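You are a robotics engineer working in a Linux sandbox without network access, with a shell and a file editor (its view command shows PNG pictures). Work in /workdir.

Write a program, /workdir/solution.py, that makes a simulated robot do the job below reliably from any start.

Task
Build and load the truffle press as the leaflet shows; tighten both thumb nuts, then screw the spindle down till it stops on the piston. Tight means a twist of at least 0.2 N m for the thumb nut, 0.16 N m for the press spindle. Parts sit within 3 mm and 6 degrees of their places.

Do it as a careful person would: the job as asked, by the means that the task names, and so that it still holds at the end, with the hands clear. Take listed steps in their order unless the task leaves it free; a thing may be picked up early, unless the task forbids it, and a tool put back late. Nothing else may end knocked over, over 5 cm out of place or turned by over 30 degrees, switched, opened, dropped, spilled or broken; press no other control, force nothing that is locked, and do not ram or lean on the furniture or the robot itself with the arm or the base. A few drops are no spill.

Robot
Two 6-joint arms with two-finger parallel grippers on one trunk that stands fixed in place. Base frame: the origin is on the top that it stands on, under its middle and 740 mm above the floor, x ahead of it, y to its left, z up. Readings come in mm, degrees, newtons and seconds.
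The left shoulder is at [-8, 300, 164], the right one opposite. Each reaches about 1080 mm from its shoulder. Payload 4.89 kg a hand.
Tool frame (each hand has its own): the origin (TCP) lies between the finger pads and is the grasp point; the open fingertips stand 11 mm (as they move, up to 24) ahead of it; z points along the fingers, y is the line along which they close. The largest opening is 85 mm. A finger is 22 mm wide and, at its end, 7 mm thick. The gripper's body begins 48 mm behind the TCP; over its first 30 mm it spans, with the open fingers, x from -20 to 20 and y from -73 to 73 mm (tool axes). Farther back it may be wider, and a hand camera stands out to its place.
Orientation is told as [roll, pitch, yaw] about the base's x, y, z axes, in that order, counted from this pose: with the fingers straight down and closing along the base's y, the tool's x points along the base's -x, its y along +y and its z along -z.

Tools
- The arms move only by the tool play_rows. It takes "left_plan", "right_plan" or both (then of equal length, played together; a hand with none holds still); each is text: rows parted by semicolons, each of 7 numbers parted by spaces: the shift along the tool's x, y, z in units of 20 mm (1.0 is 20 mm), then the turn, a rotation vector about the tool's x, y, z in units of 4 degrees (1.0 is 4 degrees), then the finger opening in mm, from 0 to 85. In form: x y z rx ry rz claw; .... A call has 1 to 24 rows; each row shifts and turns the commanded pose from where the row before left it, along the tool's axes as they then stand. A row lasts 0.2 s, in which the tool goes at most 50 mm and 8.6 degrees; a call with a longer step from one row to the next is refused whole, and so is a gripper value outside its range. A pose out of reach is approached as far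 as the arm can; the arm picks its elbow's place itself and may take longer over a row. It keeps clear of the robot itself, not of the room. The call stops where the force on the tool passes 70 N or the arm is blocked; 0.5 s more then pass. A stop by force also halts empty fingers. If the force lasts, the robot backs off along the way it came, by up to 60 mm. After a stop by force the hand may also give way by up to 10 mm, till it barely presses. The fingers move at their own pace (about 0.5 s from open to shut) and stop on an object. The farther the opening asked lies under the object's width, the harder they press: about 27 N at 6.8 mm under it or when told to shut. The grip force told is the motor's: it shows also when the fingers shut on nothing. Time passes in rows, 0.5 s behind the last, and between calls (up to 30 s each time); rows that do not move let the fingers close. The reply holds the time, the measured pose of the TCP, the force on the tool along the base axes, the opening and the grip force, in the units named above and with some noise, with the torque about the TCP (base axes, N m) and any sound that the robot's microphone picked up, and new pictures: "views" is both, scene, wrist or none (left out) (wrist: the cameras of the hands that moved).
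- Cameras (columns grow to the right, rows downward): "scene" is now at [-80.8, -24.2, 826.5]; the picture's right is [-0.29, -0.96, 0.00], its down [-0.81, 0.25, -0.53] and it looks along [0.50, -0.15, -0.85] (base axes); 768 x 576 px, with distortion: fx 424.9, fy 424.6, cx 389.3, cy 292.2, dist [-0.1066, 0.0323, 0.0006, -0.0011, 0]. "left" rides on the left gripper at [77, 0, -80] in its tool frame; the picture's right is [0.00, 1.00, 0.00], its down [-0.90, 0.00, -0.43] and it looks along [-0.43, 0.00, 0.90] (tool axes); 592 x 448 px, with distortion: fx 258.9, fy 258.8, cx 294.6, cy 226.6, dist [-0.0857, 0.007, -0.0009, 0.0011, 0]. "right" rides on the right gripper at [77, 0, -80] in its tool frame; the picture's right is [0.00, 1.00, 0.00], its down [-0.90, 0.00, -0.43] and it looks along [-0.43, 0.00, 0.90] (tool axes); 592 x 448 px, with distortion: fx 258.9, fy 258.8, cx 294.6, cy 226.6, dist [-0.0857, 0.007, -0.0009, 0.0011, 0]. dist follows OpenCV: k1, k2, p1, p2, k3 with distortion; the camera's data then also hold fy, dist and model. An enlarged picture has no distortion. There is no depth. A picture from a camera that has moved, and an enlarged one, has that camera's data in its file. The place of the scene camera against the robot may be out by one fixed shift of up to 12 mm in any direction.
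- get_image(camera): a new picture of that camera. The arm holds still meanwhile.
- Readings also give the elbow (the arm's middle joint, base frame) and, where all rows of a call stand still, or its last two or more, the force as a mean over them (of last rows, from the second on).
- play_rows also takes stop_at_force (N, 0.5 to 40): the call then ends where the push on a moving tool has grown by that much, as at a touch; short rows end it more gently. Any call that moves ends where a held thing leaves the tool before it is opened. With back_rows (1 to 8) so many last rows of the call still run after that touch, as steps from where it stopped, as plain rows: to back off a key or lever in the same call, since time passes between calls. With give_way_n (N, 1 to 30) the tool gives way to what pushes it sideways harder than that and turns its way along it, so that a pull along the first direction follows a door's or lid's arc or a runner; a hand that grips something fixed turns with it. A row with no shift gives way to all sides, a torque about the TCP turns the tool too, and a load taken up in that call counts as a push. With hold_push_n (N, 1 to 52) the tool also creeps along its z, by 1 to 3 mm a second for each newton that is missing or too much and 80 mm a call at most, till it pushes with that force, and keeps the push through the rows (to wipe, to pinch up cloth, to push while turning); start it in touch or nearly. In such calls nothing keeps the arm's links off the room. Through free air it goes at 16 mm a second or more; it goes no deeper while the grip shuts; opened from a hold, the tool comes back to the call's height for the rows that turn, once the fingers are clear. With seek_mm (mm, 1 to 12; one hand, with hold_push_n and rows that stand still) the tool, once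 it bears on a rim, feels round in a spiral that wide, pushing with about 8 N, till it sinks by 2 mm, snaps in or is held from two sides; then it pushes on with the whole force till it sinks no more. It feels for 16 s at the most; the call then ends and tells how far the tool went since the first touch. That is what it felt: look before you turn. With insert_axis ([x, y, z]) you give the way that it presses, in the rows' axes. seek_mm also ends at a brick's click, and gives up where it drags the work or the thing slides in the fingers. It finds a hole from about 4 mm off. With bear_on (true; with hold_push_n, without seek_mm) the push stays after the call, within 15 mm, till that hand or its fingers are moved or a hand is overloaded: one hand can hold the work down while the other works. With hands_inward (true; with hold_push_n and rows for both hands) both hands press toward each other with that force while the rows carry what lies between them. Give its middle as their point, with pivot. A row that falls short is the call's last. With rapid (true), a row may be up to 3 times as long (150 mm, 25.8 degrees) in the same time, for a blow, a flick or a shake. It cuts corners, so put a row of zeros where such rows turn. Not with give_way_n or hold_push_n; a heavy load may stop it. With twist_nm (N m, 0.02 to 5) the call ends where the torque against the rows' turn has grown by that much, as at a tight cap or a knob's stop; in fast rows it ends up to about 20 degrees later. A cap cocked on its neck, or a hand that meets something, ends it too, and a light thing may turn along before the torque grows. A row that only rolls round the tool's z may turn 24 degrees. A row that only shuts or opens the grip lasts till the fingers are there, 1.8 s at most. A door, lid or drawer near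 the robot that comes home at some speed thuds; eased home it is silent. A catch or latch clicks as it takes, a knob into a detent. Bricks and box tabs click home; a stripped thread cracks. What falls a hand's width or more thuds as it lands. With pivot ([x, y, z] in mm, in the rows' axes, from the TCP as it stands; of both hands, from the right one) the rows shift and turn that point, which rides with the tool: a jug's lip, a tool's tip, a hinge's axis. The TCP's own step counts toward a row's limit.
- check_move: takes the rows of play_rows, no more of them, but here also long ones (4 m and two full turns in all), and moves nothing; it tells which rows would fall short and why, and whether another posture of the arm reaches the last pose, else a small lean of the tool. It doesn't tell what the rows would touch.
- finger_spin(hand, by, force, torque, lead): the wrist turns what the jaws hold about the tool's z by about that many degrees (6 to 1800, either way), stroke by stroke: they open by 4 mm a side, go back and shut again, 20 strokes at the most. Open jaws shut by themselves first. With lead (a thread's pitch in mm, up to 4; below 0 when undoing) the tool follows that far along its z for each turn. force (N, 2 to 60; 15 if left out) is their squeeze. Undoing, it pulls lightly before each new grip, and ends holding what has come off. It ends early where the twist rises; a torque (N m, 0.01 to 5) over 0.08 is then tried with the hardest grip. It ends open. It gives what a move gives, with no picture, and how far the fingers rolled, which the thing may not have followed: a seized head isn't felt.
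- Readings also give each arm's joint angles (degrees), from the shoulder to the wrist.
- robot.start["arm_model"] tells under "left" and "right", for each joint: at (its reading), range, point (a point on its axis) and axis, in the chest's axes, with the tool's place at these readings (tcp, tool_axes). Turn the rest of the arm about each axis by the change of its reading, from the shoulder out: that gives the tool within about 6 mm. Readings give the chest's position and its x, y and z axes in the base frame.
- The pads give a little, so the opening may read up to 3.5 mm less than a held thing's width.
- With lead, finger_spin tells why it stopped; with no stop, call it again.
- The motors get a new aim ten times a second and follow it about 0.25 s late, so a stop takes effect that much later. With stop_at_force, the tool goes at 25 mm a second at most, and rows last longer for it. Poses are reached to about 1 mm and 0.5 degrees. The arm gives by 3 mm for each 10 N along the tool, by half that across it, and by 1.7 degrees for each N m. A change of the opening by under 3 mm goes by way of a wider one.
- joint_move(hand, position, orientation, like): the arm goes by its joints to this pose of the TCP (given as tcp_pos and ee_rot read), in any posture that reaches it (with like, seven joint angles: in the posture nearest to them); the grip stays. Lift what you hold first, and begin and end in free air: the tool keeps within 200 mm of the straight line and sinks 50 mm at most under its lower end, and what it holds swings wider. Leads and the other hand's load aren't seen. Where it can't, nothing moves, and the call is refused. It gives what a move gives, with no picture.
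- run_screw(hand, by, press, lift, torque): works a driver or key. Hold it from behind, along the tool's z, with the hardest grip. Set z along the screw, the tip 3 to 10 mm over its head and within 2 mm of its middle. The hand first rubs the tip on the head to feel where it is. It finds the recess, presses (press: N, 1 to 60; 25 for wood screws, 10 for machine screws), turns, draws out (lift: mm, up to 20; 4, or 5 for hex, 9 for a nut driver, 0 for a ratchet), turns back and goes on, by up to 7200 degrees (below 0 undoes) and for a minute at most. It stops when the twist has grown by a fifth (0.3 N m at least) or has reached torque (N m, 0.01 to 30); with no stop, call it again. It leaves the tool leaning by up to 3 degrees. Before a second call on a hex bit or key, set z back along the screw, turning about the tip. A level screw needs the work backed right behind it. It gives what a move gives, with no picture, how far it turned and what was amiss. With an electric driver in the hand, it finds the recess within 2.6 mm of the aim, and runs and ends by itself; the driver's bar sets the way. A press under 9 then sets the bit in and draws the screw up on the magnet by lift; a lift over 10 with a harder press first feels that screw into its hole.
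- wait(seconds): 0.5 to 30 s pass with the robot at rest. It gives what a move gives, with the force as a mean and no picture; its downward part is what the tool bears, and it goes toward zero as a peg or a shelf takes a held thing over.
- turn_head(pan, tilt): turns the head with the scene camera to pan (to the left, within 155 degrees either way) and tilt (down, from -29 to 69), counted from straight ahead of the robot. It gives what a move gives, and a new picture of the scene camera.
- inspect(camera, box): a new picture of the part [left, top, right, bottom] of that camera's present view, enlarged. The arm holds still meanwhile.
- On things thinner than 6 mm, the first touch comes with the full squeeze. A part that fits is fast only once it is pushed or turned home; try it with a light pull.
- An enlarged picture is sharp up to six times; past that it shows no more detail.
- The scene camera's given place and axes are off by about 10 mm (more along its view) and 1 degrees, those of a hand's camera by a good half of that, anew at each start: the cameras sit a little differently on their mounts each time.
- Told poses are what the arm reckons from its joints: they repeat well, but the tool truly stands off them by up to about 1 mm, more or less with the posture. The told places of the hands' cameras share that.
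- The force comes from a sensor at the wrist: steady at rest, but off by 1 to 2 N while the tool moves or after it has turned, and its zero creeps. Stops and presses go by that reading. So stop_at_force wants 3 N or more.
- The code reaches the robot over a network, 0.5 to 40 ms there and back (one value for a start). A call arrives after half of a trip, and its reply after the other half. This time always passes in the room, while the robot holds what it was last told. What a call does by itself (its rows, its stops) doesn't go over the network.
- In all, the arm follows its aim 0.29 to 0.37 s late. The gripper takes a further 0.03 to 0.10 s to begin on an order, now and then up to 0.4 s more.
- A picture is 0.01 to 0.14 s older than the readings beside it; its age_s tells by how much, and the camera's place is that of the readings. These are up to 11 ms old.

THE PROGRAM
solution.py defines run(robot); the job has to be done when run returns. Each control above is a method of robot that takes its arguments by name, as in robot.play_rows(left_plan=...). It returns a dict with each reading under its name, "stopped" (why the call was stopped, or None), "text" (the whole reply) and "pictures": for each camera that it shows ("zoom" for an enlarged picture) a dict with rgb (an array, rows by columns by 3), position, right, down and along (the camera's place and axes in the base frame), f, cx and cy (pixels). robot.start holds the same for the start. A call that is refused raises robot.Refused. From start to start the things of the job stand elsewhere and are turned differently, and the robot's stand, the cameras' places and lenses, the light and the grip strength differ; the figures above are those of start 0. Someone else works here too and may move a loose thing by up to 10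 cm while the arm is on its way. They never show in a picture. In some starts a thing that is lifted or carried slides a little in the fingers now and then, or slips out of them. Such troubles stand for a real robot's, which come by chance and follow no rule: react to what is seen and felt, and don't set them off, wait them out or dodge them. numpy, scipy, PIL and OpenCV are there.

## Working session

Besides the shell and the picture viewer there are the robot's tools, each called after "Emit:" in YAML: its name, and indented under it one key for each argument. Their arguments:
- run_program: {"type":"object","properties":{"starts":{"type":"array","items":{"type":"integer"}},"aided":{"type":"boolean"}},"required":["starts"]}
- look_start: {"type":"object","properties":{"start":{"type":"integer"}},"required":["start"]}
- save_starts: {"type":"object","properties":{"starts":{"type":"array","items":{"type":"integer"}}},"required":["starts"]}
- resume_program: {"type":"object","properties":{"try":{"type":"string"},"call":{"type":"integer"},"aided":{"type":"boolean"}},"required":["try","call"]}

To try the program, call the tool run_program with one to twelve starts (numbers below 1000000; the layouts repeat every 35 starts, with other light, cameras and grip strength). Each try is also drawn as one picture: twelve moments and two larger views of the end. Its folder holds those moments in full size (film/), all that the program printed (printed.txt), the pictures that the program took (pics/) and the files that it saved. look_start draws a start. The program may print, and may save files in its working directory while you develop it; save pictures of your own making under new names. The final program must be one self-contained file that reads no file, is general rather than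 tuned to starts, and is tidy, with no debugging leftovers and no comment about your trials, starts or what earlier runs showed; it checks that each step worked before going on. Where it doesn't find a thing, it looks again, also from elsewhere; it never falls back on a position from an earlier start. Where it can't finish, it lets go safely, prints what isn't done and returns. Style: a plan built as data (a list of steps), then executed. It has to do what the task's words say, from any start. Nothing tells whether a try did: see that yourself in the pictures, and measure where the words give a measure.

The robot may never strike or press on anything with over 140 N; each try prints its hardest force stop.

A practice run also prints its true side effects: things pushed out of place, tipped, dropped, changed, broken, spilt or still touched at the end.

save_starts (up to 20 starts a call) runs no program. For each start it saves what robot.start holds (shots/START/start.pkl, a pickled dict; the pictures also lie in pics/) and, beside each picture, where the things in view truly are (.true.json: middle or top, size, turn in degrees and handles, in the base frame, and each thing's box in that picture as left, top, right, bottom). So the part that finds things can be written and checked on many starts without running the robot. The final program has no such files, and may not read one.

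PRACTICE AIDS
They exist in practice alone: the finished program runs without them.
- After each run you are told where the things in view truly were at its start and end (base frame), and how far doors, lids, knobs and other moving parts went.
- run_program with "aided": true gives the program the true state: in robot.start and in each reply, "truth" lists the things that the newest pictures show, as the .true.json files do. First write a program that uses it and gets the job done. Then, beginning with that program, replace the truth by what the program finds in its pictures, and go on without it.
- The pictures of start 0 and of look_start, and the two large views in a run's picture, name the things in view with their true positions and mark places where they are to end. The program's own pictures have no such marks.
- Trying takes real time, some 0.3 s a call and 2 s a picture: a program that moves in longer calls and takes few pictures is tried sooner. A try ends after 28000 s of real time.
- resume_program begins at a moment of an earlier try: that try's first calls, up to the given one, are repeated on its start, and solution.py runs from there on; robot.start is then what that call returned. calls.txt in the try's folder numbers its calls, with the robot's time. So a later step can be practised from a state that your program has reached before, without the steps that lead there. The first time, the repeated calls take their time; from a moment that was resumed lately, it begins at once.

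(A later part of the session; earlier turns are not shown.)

```bash
cd /workdir; ls dev runs | head -100; wc -l dev/[0-9]*.py; cat dev/x.sh
```

```text
dev:
00_head.py
10_shapes.py
20_vision.py
22_survey.py
24_bench.py
25_reach.py
26_plan.py
30_arm.py
40_job.py
90_run.py
core.py
data.py
dbg.py
e20.py
e21.py
ed.py
fl.py
hooks.py
l.sh
mont.py
old
p.sh
sky.py
x.sh

runs:
001_start0
003_start0
004_start0
005_start0
006_start0
007_start0
008_start4
009_start4
010_start4
011_start4
012_start4
013_start4
014_start4
015_start4
016_start0
016_start1
016_start10
016_start13
016_start15
016_start2
016_start3
016_start5
016_start8
016_start9
017_start4
017_start8
017_start9
018_start0
018_start4
018_start9
019_start0
019_start1
019_start2
019_start4
019_start8
019_start9
020_start0
021_start0
022_start4
023_start0
023_start1
023_start10
023_start15
023_start2
023_start3
023_start8
023_start9
024_start1
025_start1
025_start11
025_start12
025_start13
025_start17
025_start18
025_start43
025_start5
025_start6
025_start7
   95 dev/00_head.py
  166 dev/10_shapes.py
  247 dev/20_vision.py
  175 dev/22_survey.py
  142 dev/24_bench.py
   65 dev/25_reach.py
  246 dev/26_plan.py
  106 dev/30_arm.py
  373 dev/40_job.py
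   37 dev/90_run.py
 1652 total
#!/bin/bash
# development build: program + logging hooks + given files; STATE=path embeds a saved state for resume_program
cd /workdir; cat dev/[0-9]*.py dev/dbg.py dev/hooks.py "$@" > solution.py
[ -n "$STATE" ] && echo "STATE = '$(base64 -w0 $STATE)'" >> solution.py
python3 -m py_compile solution.py
```

```bash
cd /workdir; cat dev/00_head.py dev/10_shapes.py
```

```text
"""Build and load the truffle press.

The right hand does the work.  Its camera finds the parts by fitting their edges, every
part is measured again in the fingers, and every fit is felt with the wrist's force sensor.
Lengths are in mm, angles in degrees, forces in N.  A pose is a 4 x 4 matrix.
"""
import itertools
from collections import namedtuple
from functools import lru_cache

import cv2
import numpy as np
from numpy.linalg import inv as inverse
from scipy import ndimage
from scipy.spatial.transform import Rotation


class Trouble(Exception):
    """A step did not work as it should."""


# ---------------------------------------------------------------- poses

UP = np.array([0.0, 0.0, 1.0])
FINGERS_DOWN = np.diag([-1.0, 1.0, -1.0, 1.0])


def shift(x=0.0, y=0.0, z=0.0):
    pose = np.eye(4)
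    pose[:3, 3] = x, y, z
    return pose


def turn(x=0.0, y=0.0, z=0.0):
    """The turn by this rotation vector."""
    pose = np.eye(4)
    pose[:3, :3] = cv2.Rodrigues(np.radians([x, y, z]))[0]
    return pose


def step(six):
    """A shift and then a turn, given as six numbers."""
    pose = turn(*six[3:])
    pose[:3, 3] = six[:3]
    return pose


def difference(a, b):
    """The six numbers of the step from pose a to pose b, in a's axes."""
    change = inverse(a) @ b
    return np.r_[change[:3, 3], Rotation.from_matrix(change[:3, :3]).as_rotvec(degrees=True)]


def apply(pose, points):
    return np.asarray(points, float) @ pose[:3, :3].T + pose[:3, 3]


def origin(pose):
    return pose[:3, 3].copy()


def heading(pose):
    return np.degrees(np.arctan2(pose[1, 0], pose[0, 0]))


def lean(pose):
    """How far the pose's z axis is off the upright."""
    return np.degrees(np.arccos(np.clip(pose[2, 2], -1, 1)))


def wrap(angle):
    return (angle + 180) % 360 - 180


def length(vectors):
    return np.linalg.norm(vectors, axis=-1)


def unit(vectors):
    return vectors / np.maximum(length(vectors), 1e-9)[..., None]


def around(count):
    """Evenly spread level unit vectors."""
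    angle = np.arange(count) * 2 * np.pi / count
    return np.c_[np.cos(angle), np.sin(angle), np.zeros(count)]


def between(a, b, most=45.0, most_turn=8.0):
    """Poses on the straight way from a to b, in steps no longer than given."""
    change = difference(a, b)
    count = int(np.ceil(max(length(change[:3]) / most, length(change[3:]) / most_turn, 1e-6)))
    return [a @ step(change * (i + 1) / count) for i in range(count)]


# ---------------------------------------------------------------- shapes

def tube(z0, z1, outer, inner=0.0, x=0.0):
    return [x, 0.0, 0.0, 0.0, outer, inner if inner else -1e3, z0, z1]


def block(z0, z1, half_x, half_y, x=0.0, y=0.0):
    return [x, y, half_x, half_y, 0.0, -1e3, z0, z1]


def ring(z, radius, x=0.0, fillet=0.0):
    """Edge elements (point, tangent, fillet radius) along a level circle."""
    out = around(max(16, int(radius * 3)))
    return rounded(radius * out + [x, 0, z], np.cross(UP, out), fillet)


def line(a, b, fillet=0.0):
    """Edge elements along a line; with a fillet, the outline of a rod round that line."""
    a, b = np.array(a, float), np.array(b, float)
    points = np.linspace(a, b, max(3, int(length(b - a) / 2.5)))
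    return rounded(points, np.tile(unit(b - a), (len(points), 1)), fillet)


def rounded(points, tangents, fillet):
    sides = (fillet, -fillet) if fillet else (0.0,)
    return np.vstack([np.c_[points, tangents, np.full(len(points), side)] for side in sides])


def rectangle(z, half_x, half_y, fillet=0.0):
    return np.vstack([line((-half_x + 3, s * half_y, z), (half_x - 3, s * half_y, z), fillet) for s in (-1, 1)]
                     + [line((s * half_x, -half_y + 3, z), (s * half_x, half_y - 3, z), fillet) for s in (-1, 1)])


def contours(x, y, half_x, half_y, outer, inner, z0, z1):
    """All edges of one solid."""
    if not outer:
        return np.vstack([rectangle(z, half_x, half_y) for z in (z0, z1)]) + [x, y, 0, 0, 0, 0, 0]
    rims = [ring(z, radius, x) for z in (z0, z1) for radius in (outer, inner) if radius > 0]
    return np.vstack(rims + [line((x, y, z0), (x, y, z1), outer)] * int(z1 - z0 > 8))


class Shape:
    """Upright solids for collisions and hiding, and the edges that show best while the thing stands."""

    def __init__(self, solids, edges=(), colour=None):
        self.solids, self.colour = np.array(solids, float), colour
        self.contours = np.vstack([contours(*solid) for solid in self.solids])
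        self.edges = np.vstack(edges) if len(edges) else self.contours
        self.height = self.solids[:, 7].max()
        self.pieces = [self.surface(*solid) for solid in self.solids]
        self.skin = np.vstack(self.pieces)
        self.middle = (self.skin.min(0) + self.skin.max(0)) / 2
        self.radius = length(self.skin - self.middle).max()
        self.belly = shift(z=self.solids[self.solids[:, 4].argmax(), 6:].mean())

    @staticmethod
    def surface(x, y, half_x, half_y, outer, inner, z0, z1, spacing=7.0):
        def spread(a, b):
            return np.linspace(a, b, int(np.ceil((b - a) / spacing)) + 1)
        if outer:
            rim = outer * around(max(8, int(6.3 * outer / spacing)))[:, :2]
            lid = np.vstack([r * around(8)[:, :2] for r in spread(max(inner, 0), outer)[:-1]])
        else:
            lid = np.array(list(itertools.product(spread(-half_x, half_x), spread(-half_y, half_y))))
            rim = lid[(np.abs(lid) > np.array([half_x, half_y]) - 1e-6).any(1)]
        layers = [(rim, z) for z in spread(z0, z1)] + [(lid, z0), (lid, z1)]
        return np.vstack([np.c_[flat + [x, y], np.full(len(flat), z)] for flat, z in layers])

    def distance(self, points):
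        """Signed distance of points, given in the shape's own frame."""
        x, y, half_x, half_y, outer, inner, z0, z1 = self.solids.T
        dx, dy = np.abs(points[..., :1] - x) - half_x, np.abs(points[..., 1:2] - y) - half_y
        out = np.hypot(np.maximum(dx, 0), np.maximum(dy, 0))
        side = np.maximum(out + np.minimum(np.maximum(dx, dy), 0) - outer, inner - out)
        end = np.maximum(z0 - points[..., 2:], points[..., 2:] - z1)
        return (np.hypot(np.maximum(side, 0), np.maximum(end, 0)) + np.minimum(np.maximum(side, end), 0)).min(-1)


class Thing:
    """A shape at a pose.  It is `seated` once it is part of the press."""

    def __init__(self, shape, pose, kind=None):
        self.shape, self.pose, self.kind, self.seated = shape, pose, kind, False

    @property
    def middle(self):
        return apply(self.pose, self.shape.middle)

    @property
    def skin(self):
        return apply(self.pose, self.shape.skin)

    def at(self, pose):
        return Thing(self.shape, pose, self.kind)

    def distance(self, points):
        return self.shape.distance(apply(inverse(self.pose), points))


POSTS = (-52.0, 52.0)

# Colours as log(red / green), log(blue / green) and log(green), each less that of the table's wood.
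COLOURS = {"wood": (0, 0, 0), "green": (-0.55, 0.16, 0), "steel": (-0.21, 0.28, 0.4), "white": (-0.21, 0.26, 0.7),
           "brass": (-0.04, -0.26, 0), "brown": (0.02, 0.19, -0.55), "black": (-0.2, 0.25, -0.9),
           "beech": (0.01, -0.07, 0.1)}

SHAPES = {
    "frame": Shape(
        [block(0, 16, 80, 50), tube(16, 20, 35, 29.5)]
        + [tube(z0, z1, r, x=x) for x in POSTS for z0, z1, r in ((16, 56, 9), (56, 166, 6), (166, 190, 3))],
        [ring(20, 35), ring(20, 31), ring(16.4, 29), rectangle(13.5, 77.5, 47.5, 2.5)]
        + [ring(z, r, x) for x in POSTS for z, r in ((55.5, 8.7), (165.2, 5.8), (190, 2.2))], "green"),
    "cup": Shape([tube(0, 26, 28, 25), tube(0, 4, 28)], [ring(26, 28), ring(26, 24.9), ring(4, 24.9)], "steel"),
    "holder": Shape(
        [tube(0, 18, 31, 26), tube(0, 4, 31, 19)] + [tube(0, 14, 12, 6.5, x) for x in POSTS]
        + [block(0, 14, 7, 6, x) for x in (-36, 36)],
        [ring(18, 31), ring(18, 27.3), ring(4, 18.9)] + [ring(14, r, x) for x in POSTS for r in (12, 6.5)], "steel"),
    "die": Shape([tube(0, 4, 25, 11), tube(0, 16, 16.5, 13.4)], [ring(16, 13.4), ring(16, 16.5), ring(4, 25)], "brass"),
    "barrel": Shape([tube(0, 80, 25, 21)], [ring(80, 25), ring(80, 22.4), ring(78.5, 21)], "steel"),
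    "roll": Shape(
        [tube(0, 58, 17.1), tube(4, 53.6, 19.3)],
        [ring(58, 17.1), ring(53.6, 19.5), ring(4, 19.4), line((0, 0, 4), (0, 0, 53), 19.5)], "brown"),
    "piston": Shape([tube(0, 12, 20.4), tube(0, 24, 11)], [ring(24, 11), ring(12, 20.4), ring(2.8, 20.4)], "white"),
    "crossbar": Shape(
        [tube(0, 14, 15, 6.5)] + [tube(0, 14, 12, 3.4, x) for x in POSTS] + [block(0, 14, 16, 8, x) for x in (-28, 28)],
        [ring(14, 15), ring(14, 7.9), ring(12.5, 6.5)] + [ring(14, r, x) for x in POSTS for r in (12, 3.4)]
        + [line((s * 16, y, 13.5), (s * 40, y, 13.5)) for s in (-1, 1) for y in (-7.8, 7.8)], "green"),
    "nut": Shape([tube(5, 16, 13.8, 3.2), tube(0, 5, 9, 3.2)], [ring(16, 3.2), ring(16, 11.7), ring(13.7, 13.6)], "brass"),
    "spindle": Shape(
        [tube(0, 72, 6), tube(72, 78, 9.8), tube(78, 95, 23.6)],
        [ring(95, 21), ring(93, 23.2), ring(80.5, 23.2), ring(78, 21), ring(72, 9.8),
         line((0, 0, 81), (0, 0, 93), 23.4), line((0, 0, 72), (0, 0, 78), 9.8), line((0, 0, 5), (0, 0, 70), 5.4)], "black"),
    "stand": Shape([block(0, 4, 26, 26), tube(0, 40, 16, 6.5)], [ring(40, 16), ring(40, 6.5)], "beech"),
}
SHAPES["spindle"].contours = SHAPES["spindle"].edges
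LONG = ("frame", "holder", "crossbar")

FOOT = np.array([60.0, -420.0, 0.0])
ROBOT_FEET = [Thing(Shape([tube(-20, 160, radius)]), shift(*place)) for place, radius in ((FOOT, 75), ((0, 0, 0), 50))]


def tip_ahead(opening):
    """How far the fingertips stand ahead of the TCP."""
    return np.interp(opening, (0, 20, 40, 60, 72, 85), (23.7, 23.6, 22.0, 18.7, 15.6, 11.0))


def hand(tool, opening):
    return Thing(gripper(round(opening)), tool)


@lru_cache(maxsize=None)
def gripper(opening):
    """The hand with its camera, in the tool frame, for an opening in whole mm."""
    tip, half = tip_ahead(opening), opening / 2
    knuckle = np.interp(opening, (0, 40, 85), (59, 65, 73))
    solids = [block(-98, -47, 20, 42), tube(-200, -98, 38), block(-120, -78, 12, 14, x=-41),
              block(-115, -79, 17, 14, x=80), block(-122, -97, 16, 8, x=52)]
    for side in (-1, 1):
        for z0, z1, half_x, y0, y1 in ((tip - 37, tip, 11, half, half + 7),
                                       (tip - 40, tip - 6, 11, half, half + 14),
                                       (tip - 62, tip - 39, 19, max(half - 10, 0), min(half + 36, knuckle)),
                                       (-100, tip - 60, 19, 20, knuckle)):
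            solids.append(block(z0, z1, half_x, (y1 - y0) / 2, y=side * (y0 + y1) / 2))
    return Shape(solids)
```

```bash
cd /workdir; cat dev/20_vision.py dev/22_survey.py
```

```text
# ---------------------------------------------------------------- seeing

class Camera:
    """A camera: its told place on what carries it, and the step from there to its true one."""

    def __init__(self, picture, carrier):
        self.mount = inverse(carrier) @ told_pose(picture)
        self.error, self.calibrated = np.zeros(6), False


def told_pose(picture):
    left, _, right = np.linalg.svd(np.array([picture["right"], picture["down"], picture["along"]]).T)
    pose = shift(*picture["position"])
    pose[:3, :3] = left @ right
    return pose


class View:
    """One picture, with the pose of what carried the camera and the robot's parts that are in the way."""

    def __init__(self, picture, camera, carrier, in_the_way=()):
        self.camera, self.told, self.in_the_way = camera, carrier @ camera.mount, list(in_the_way)
        self.focal = np.array([picture["f"], picture.get("fy", picture["f"])])
        self.centre = np.array([picture["cx"], picture["cy"]])
        self.distortion = picture.get("dist")
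        self.rgb = picture["rgb"]
        self.size = np.array(self.rgb.shape[1::-1])
        gain = np.float32(110.0 / max(np.median(self.rgb.mean(2)), 50.0))
        self.image = cv2.GaussianBlur(self.rgb * gain, (0, 0), 0.7)
        self.tones = np.sqrt(440 * (self.image + 6))
        self.fields = {}

    @property
    def pose(self):
        return self.told @ step(self.camera.error)

    def project(self, points, pose=None):
        local = apply(inverse(self.pose if pose is None else pose), points)
        depth = np.maximum(local[..., 2], 1.0)
        x, y = local[..., 0] / depth, local[..., 1] / depth
        if self.distortion is not None:
            k1, k2, p1, p2 = self.distortion[:4]
            r2 = np.minimum(x * x + y * y, 3.5)
            radial = 1 + r2 * (k1 + r2 * k2)
            x, y = (x * radial + 2 * p1 * x * y + p2 * (r2 + 2 * x * x),
                    y * radial + 2 * p2 * x * y + p1 * (r2 + 2 * y * y))
        return np.stack([x, y], -1) * self.focal + self.centre

    def inside(self, pixels, margin=3.0):
        return ((pixels > margin) & (pixels < self.size - 1 - margin)).all(-1)

    def scale(self, point):
        """Millimetres per pixel at that point."""
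        return max(apply(inverse(self.pose), point)[2], 1.0) / self.focal[0]

    def field(self, blur):
        """Edge direction at each pixel as a doubled angle, of length near 1 on a clear edge."""
        blur = max(0.7, 2 ** (round(2 * np.log2(blur)) / 2))
        if blur not in self.fields:
            self.fields[blur] = edge_field(self.tones, blur)
        return self.fields[blur]


def sample(image, pixels, method=cv2.INTER_LINEAR):
    """Values of the image at an array (rows, columns, 2) of places."""
    return cv2.remap(image, pixels.astype(np.float32), None, method, borderMode=cv2.BORDER_REPLICATE)


def edge_field(image, blur):
    fine = max(0.5, blur / 2)
    smooth = cv2.GaussianBlur(image, (0, 0), fine)
    gx, gy = (cv2.Sobel(smooth, cv2.CV_32F, *order, scale=np.hypot(fine, 0.9) / 8) for order in ((1, 0), (0, 1)))
    xx, xy, yy = ((a * b).sum(2) for a, b in ((gx, gx), (gx, gy), (gy, gy)))
    tensor = cv2.GaussianBlur(np.dstack([xx - yy, 2 * xy, xx + yy]), (0, 0), blur * 0.7)
    return tensor[..., :2] / (tensor[..., 2:] + 60.0)


def hidden(points, eye, things):
    """Which points are hidden from the eye by any of the things."""
    rays = eye - points
    far = length(rays)
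    rays = rays / far[:, None]
    blocked = np.zeros(len(points), bool)
    for thing in things:
        towards = thing.middle - points
        along = (towards * rays).sum(1)
        half = np.sqrt(np.maximum(thing.shape.radius ** 2 - (towards ** 2).sum(1) + along ** 2, 0))
        first, last = np.maximum(along - half, 0.5), np.minimum(along + half, far - 25)
        test = np.flatnonzero((last > first) & ~blocked)
        depths = first[test, None] + (last - first)[test, None] * np.linspace(0, 1, 36) ** 1.4
        blocked[test] = (thing.distance(points[test, None] + depths[..., None] * rays[test, None]) < -0.8).any(1)
    return blocked


def facing_edges(thing, eye):
    """Points and tangents, in the thing's own frame, of its edges and outlines as seen from the eye."""
    shape, eye = thing.shape, apply(inverse(thing.pose), eye)
    edges = shape.edges if lean(thing.pose) < 20 else shape.contours
    points, tangents, fillets = edges[:, :3], edges[:, 3:6], edges[:, 6]
    points = points + fillets[:, None] * unit(np.cross(tangents, eye - points))
    rays = unit(eye - points)
    keep = (shape.distance(points) > -0.9) & (length(np.cross(tangents, rays)) > 0.25)
    keep &= (fillets == 0) | (shape.distance(points - 6 * rays) > -0.8)
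    return points[keep], tangents[keep]


def outline(view, thing, others=()):
    """Those of the thing's edges that lie in the picture and are hidden by nothing."""
    points, tangents = facing_edges(thing, origin(view.pose))
    placed = apply(thing.pose, points)
    keep = view.inside(view.project(placed))
    keep[keep] = ~hidden(placed[keep], origin(view.pose), [thing, *view.in_the_way, *others])
    return points[keep], tangents[keep]


def image_normals(view, points, tangents):
    pixels = view.project(points)
    along = unit(view.project(points + 0.2 * tangents) - pixels)
    return pixels, np.stack([-along[..., 1], along[..., 0]], -1)


def thinned(rows, most):
    return rows[np.linspace(0, len(rows) - 1, min(most, len(rows))).astype(int)]


def search(view, thing, spans, spacing, others=(), about=None):
    """The thing at that pose, on a grid round its present one, at which the view shows its edges best.

    The spans are the grid's six half-widths in the axes of `about` (by default its own, at its middle).
    """
    about = thing.pose @ shift(*thing.shape.middle) if about is None else about
    points, tangents = (thinned(rows, 120) for rows in outline(view, thing, others))
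    if len(points) < 12:
        return thing
    turn_spacing = np.degrees(spacing / length(apply(thing.pose, points) - origin(about)).max())
    grid = np.array(list(itertools.product(*(np.arange(-int(span / gap), int(span / gap) + 1) * gap
                                             for span, gap in zip(spans, [spacing] * 3 + [turn_spacing] * 3)))))
    steps = np.tile(np.eye(4), (len(grid), 1, 1))
    steps[:, :3, :3], steps[:, :3, 3] = Rotation.from_rotvec(grid[:, 3:], degrees=True).as_matrix(), grid[:, :3]
    poses = about @ steps @ inverse(about) @ thing.pose
    scores = []
    for batch in np.array_split(poses, len(poses) // 2000 + 1):
        turned = batch[:, :3, :3].transpose(0, 2, 1)
        pixels, normals = image_normals(view, points @ turned + batch[:, None, :3, 3], tangents @ turned)
        field = sample(view.field(0.6 * spacing / view.scale(thing.middle)), pixels)
        x, y = normals[..., 0], normals[..., 1]
        scores.append(((field[..., 0] * (x * x - y * y) + field[..., 1] * 2 * x * y) * view.inside(pixels)).mean(1))
    return thing.at(poses[np.concatenate(scores).argmax()])


Marks = namedtuple("Marks", "view points normals pixels scale weights")


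def trace(view, points, tangents, pose, reach):
    """Finds the picture's edge near each expected one, within `reach` mm."""
    scale = view.scale(apply(pose, points.mean(0)))
    pixels, normals = image_normals(view, apply(pose, points), tangents @ pose[:3, :3].T)
    width = max(reach / scale, 1.6)
    gap = max(0.5, width / 16)
    offsets = np.arange(-np.ceil(width / gap) - 2, np.ceil(width / gap) + 3) * gap
    along = np.stack([normals[:, 1], -normals[:, 0]], -1)
    profile = np.mean([sample(view.tones, (pixels + side * along)[:, None] + offsets[:, None] * normals[:, None],
                              cv2.INTER_CUBIC) for side in (-1.0, 0.0, 1.0)], 0)
    slope = length(profile[:, 2:] - profile[:, :-2]) / (2 * gap)
    before, here, after = slope[:, :-2], slope[:, 1:-1], slope[:, 2:]
    offsets = offsets[2:-2]
    merit = np.sqrt(here) * (here >= before) * (here >= after) * np.exp(-0.7 * (offsets / width) ** 2)
    best = np.arange(len(points)), merit.argmax(1)
    bend = np.minimum(before[best] - 2 * here[best] + after[best], -1e-6)
    found = offsets[best[1]] + gap * np.clip(0.5 * (before[best] - after[best]) / bend, -0.5, 0.5)
    weights = (merit[best] > 0) * here[best] ** 2 / (here[best] ** 2 + 30.0)
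    return Marks(view, points, normals, pixels + found[:, None] * normals, scale, weights)


def misses(marks, pose, camera_pose=None):
    """How far, in mm, the shape's edges at this pose lie from the traced ones."""
    return ((marks.view.project(apply(pose, marks.points), camera_pose) - marks.pixels) * marks.normals).sum(1) * marks.scale


def solve(residuals, start, spread, weights, noise, rounds=4):
    """Robust least squares; `spread` tells how far each unknown may be from zero (0: fixed)."""
    values, free = np.array(start, float), np.flatnonzero(spread)
    prior = np.diag(1 / np.asarray(spread, float)[free] ** 2)
    base = residuals(values)
    slopes = np.array([(residuals(values + 1e-3 * np.eye(len(values))[i]) - base) / 1e-3 for i in free]).T
    for _ in range(rounds):
        now = residuals(values)
        weighted = slopes.T * (weights / (noise ** 2 + now ** 2))
        values[free] -= np.linalg.solve(weighted @ slopes + prior, weighted @ now + prior @ values[free])
    return values


Fit = namedtuple("Fit", "pose support marks")


def fit(views, thing, spread, others=(), about=None, start=None, reaches=(1.4, 0.8, 0.5)):
    """Draws the thing on to the edges in the views, beginning at the pose `start`.

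    `spread` is how far it may be from its present pose, as six numbers in the axes of `about`.
    The support is the share of its visible edges that the views show where they should be.
    """
    about = thing.pose @ shift(*thing.shape.middle) if about is None else about
    start, own = thing.pose if start is None else start, inverse(about) @ thing.pose
    values = difference(about, start @ inverse(own)) * (np.asarray(spread) > 0)
    outlines = [(view, *outline(view, thing.at(start), others)) for view in views]
    outlines = [entry for entry in outlines if len(entry[1]) >= 12]
    if not outlines:
        return Fit(start, 0.0, [])
    for reach in reaches:
        marks = [trace(*entry, about @ step(values) @ own, reach) for entry in outlines]
        noise = np.concatenate([np.full(len(m.points), np.hypot(reach / 4, m.scale / 4)) for m in marks])
        weights = np.concatenate([m.weights for m in marks])
        values = solve(lambda v: np.concatenate([misses(m, about @ step(v) @ own) for m in marks]),
                       values, spread, weights / 4, noise)
    pose = about @ step(values) @ own
    close = np.concatenate([np.abs(misses(m, pose)) < 0.35 + 0.4 * m.scale for m in marks])
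    return Fit(pose, float((weights * close).mean()), marks)


def locate(view, thing, leeway, others=(), about=None):
    """The better of two fits: from near the thing's pose, and from the best pose within the leeway."""
    starts = (search(view, near, np.minimum(leeway, (1.7, 1.7, 1.7, 3, 3, 2)), 0.8, others, about)
              for near in (thing, search(view, thing, leeway, 1.6, others, about)))
    fits = [fit([view], thing, leeway, others, about, start.pose) for start in starts]
    return max(fits, key=lambda found: found.support)


def calibrate(camera, sightings):
    """Finds the camera's error from (pose, marks) of upright things, each seen from several sides."""
    def placed(values, i):
        x, y, angle = values[6 + 3 * i:9 + 3 * i]
        return sightings[i][0] @ step([x, y, 0, 0, 0, angle])

    def residuals(values):
        error = step(values[:6])
        return np.concatenate([misses(m, placed(values, i), m.view.told @ error)
                               for i, (_, marks) in enumerate(sightings) for m in marks])
    every = [m for _, marks in sightings for m in marks]
    noise = np.concatenate([np.full(len(m.points), np.hypot(0.25, m.scale / 4)) for m in every])
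    values = np.r_[camera.error, np.zeros(3 * len(sightings))]
    for looseness in (12, 4, 1):
        values = solve(residuals, values, [5, 5, 5, 0.6, 0.6, 0.6] + [20, 20, 10] * len(sightings),
                       np.concatenate([m.weights for m in every]) / 8, noise * looseness)
    camera.error, camera.calibrated = values[:6], True
    return [placed(values, i) for i in range(len(sightings))]


# ---------------------------------------------------------------- finding things on the table

CORNER, CELL, CELLS = np.array([-100.0, -840.0]), 2.0, (440, 560)
WINDOW = 560.0
TALLEST = 280.0


def cells_of(points):
    """The rows and the columns of the cells that these points lie in."""
    cells = np.clip(np.round((points[..., :2] - CORNER) / CELL).astype(int), 0, np.subtract(CELLS, 1))
    return cells[..., 0], cells[..., 1]


def silhouette(view, things, margin):
    """1 where the picture shows one of these things, with a margin in pixels; else 0."""
    mask = np.zeros(view.size[::-1], np.float32)
    for thing in things:
        for piece in thing.shape.pieces:
            points = apply(thing.pose, piece)
            rays = points - origin(view.pose)
            points = points[rays @ view.pose[:3, 2] > np.maximum(0.3 * length(rays), 25)]
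            if len(points):
                cv2.fillConvexPoly(mask, cv2.convexHull(np.round(view.project(points)).astype(np.int32)), 1.0)
    return cv2.dilate(mask, np.ones((2 * margin + 1,) * 2))


def tints(image):
    """Colours in the form of COLOURS, with the wood's not yet taken off."""
    red, green, blue = np.moveaxis(np.log(image + 3), -1, 0)
    return np.stack([red - green, blue - green, green], -1)


def wood_tint(views):
    """The colour of the table: the middle one of all that the views show in front of the arm."""
    points = np.mgrid[150:580:8, -500:0:8, 0:1].reshape(3, -1).T
    colours = []
    for view in views:
        pixels = view.project(points)
        colours.append(sample(view.image, pixels[None])[0][view.inside(pixels)])
    return np.median(tints(np.vstack(colours)), 0)


def likeness(tint, colour):
    """From 0 to 1, how much each of these tints is like the colour."""
    spread = (0.09, 0.11, 0.8 if colour == "wood" else 0.55)
    return np.exp(-0.5 * (((tint - np.float32(COLOURS[colour])) / np.float32(spread)) ** 2).sum(-1))


@lru_cache(maxsize=None)
def top_faces(shape, tilt):
    """Points well inside the faces that show from above when the shape lies tipped by that much."""
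    pose = resting(shape, tilt, 0)
    line, back = np.arange(-shape.radius, shape.radius, 1.5), inverse(pose)
    points = np.stack(np.broadcast_arrays(line[:, None], line, 2 * shape.radius), -1)
    for _ in range(30):
        gap = shape.distance(apply(back, points))
        points[..., 2] -= np.clip(gap, 0, 30)
    height = np.where(gap < 0.3, points[..., 2], -99)
    even = ndimage.maximum_filter(height, 3) - ndimage.minimum_filter(height, 3) < 4
    return apply(back, thinned(points[even & (height > 0)], 37))


def resting(shape, tilt, yaw):
    """The pose of a shape that is tipped over by `tilt` and rests with its middle above the origin."""
    pose = turn(z=yaw) @ turn(x=tilt) @ shift(*-shape.middle)
    return shift(z=-apply(pose, shape.skin)[:, 2].min()) @ pose


class Overhead:
    """A view redrawn as if from straight above: a level at any height is a scaled copy of it."""

    def __init__(self, view, wood):
        self.view, self.eye = view, origin(view.pose)
        line = np.arange(-WINDOW, WINDOW, CELL)
        points = np.stack(np.broadcast_arrays(line[:, None] + self.eye[0], line + self.eye[1], 0.0), -1)
        self.pixels, rays = np.float32(view.project(points)), unit(points - self.eye)
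        seen = 1 - sample(silhouette(view, view.in_the_way, 7), self.pixels)
        seen *= view.inside(self.pixels, 7) & (rays @ view.pose[:3, 2] > 0.5) & (rays[..., 2] < -0.56)
        picture = sample(view.image, self.pixels)
        self.tint = np.float32(tints(picture) - wood)
        self.layers = {"seen": seen, "edges": edge_field(picture, 0.8) * seen[..., None]}

    def mark_colour(self, colour):
        """Adds the layer of the likeness to this colour."""
        self.layers["colour"] = likeness(self.tint, colour) * self.layers["seen"]

    def mark_open(self, things):
        """Adds the layer of those rays that meet nothing but the table or these things."""
        known = sample(silhouette(self.view, things, 3), self.pixels) > 0.5
        self.layers["open"] = ((likeness(self.tint, "wood") > 0.4) | known) * self.layers["seen"]

    def level(self, layer, height):
        """A layer as it would lie at that height."""
        scale = self.eye[2] / (self.eye[2] - height)
        x, y = ((CORNER - self.eye[:2]) * scale + WINDOW) / CELL
        return cv2.warpAffine(self.layers[layer], np.array([[scale, 0, y], [0, scale, x]]), CELLS[::-1],
                              flags=cv2.INTER_LINEAR | cv2.WARP_INVERSE_MAP)


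class Survey:
    """Several views of the table, joined level by level."""

    def __init__(self, views):
        wood = wood_tint(views)
        self.overheads = [Overhead(view, wood) for view in views]
        self.shares = {}

    def total(self, layer, height):
        return sum(view.level(layer, height) for view in self.overheads)

    def share(self, layer, height):
        """What the views agree on at this height, as a list of channels."""
        height = 2 * round(height / 2)
        if (layer, height) not in self.shares:
            count = self.total("seen", height) + 1
            self.shares[layer, height] = [channel / count for channel in cv2.split(self.total(layer, height))]
        return self.shares[layer, height]

    def gathered(self, layer, points, weights):
        """For each cell, the weighted mean of a layer at these points round it."""
        cells = np.round(points[:, :2] / CELL).astype(int)
        rim = np.abs(cells).max()
        rows, columns = np.subtract(CELLS, 2 * rim)
        total = np.zeros((rows, columns), np.float32)
        for (i, j), height, factors in zip(cells + rim, points[:, 2], weights / len(points)):
            for channel, factor in zip(self.share(layer, height), factors):
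                cv2.scaleAdd(channel[i:i + rows, j:j + columns], factor, total, total)
        return np.pad(total, rim)

    def likely(self, kind, tilt, count):
        """The few best poses for such a thing at this tilt, by its edges and its colour: (score, thing)."""
        shape, eye = SHAPES[kind], 600 * UP
        thing = Thing(shape, resting(shape, tilt, 0), kind)
        points, tangents = facing_edges(thing, eye)
        level = np.abs(tangents @ thing.pose[2, :3]) < 0.7
        edges = thinned(np.c_[points, tangents][level & ~hidden(apply(thing.pose, points), eye, [thing])], 71)
        yaws = range(0, 360, 6) if tilt % 180 else range(0, 180, 5) if kind in LONG else [0]
        faces, self.shares = top_faces(shape, tilt), {}
        for overhead in self.overheads:
            overhead.mark_colour(shape.colour)
        best, best_yaw = np.zeros(CELLS, np.float32), np.zeros(CELLS)
        for yaw in yaws:
            pose = resting(shape, tilt, yaw)
            x, y = unit(edges[:, 3:] @ pose[:2, :3].T).T
            lines = self.gathered("edges", apply(pose, edges[:, :3]), np.c_[x * x - y * y, -2 * x * y])
            colour = self.gathered("colour", apply(pose, faces), np.ones((len(faces), 1)))
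            score = np.sqrt(np.maximum(lines, 0) * colour)
            best_yaw[score > best] = yaw
            best = np.maximum(best, score)
        found = []
        for _ in range(count):
            _, score, _, (j, i) = cv2.minMaxLoc(best)
            found.append((score, thing.at(shift(*CORNER + CELL * np.array([i, j])) @ resting(shape, tilt, best_yaw[i, j]))))
            cv2.circle(best, (j, i), 10, 0.0, -1)
        return found

    def skyline(self, things):
        """How high things other than these may stand in each cell."""
        for overhead in self.overheads:
            overhead.mark_open(things)
        heights = np.full(CELLS, TALLEST, np.float32)
        for height in np.arange(TALLEST - 10, -1, -10):
            heights[self.total("open", height) > np.maximum(0.45 * self.total("seen", height), 0.9)] = height
        return cv2.dilate(cv2.medianBlur(heights, 3), np.ones((5, 5)))


def with_surroundings(heights):
    """Fills in what lies round the wood: leaflets that lean back beyond it, and low things beside it."""
    free = heights < 15
    beyond = np.cumsum(free[::-1], 0)[::-1] == 0
    heights = np.where(beyond, 20 + 2.3 * CELL * np.cumsum(beyond, 0), heights)
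    beside = CELL * ndimage.minimum_filter1d(free.sum(0), 9) < 150
    return np.float32(np.where(beside, np.minimum(heights, 90), heights))
```

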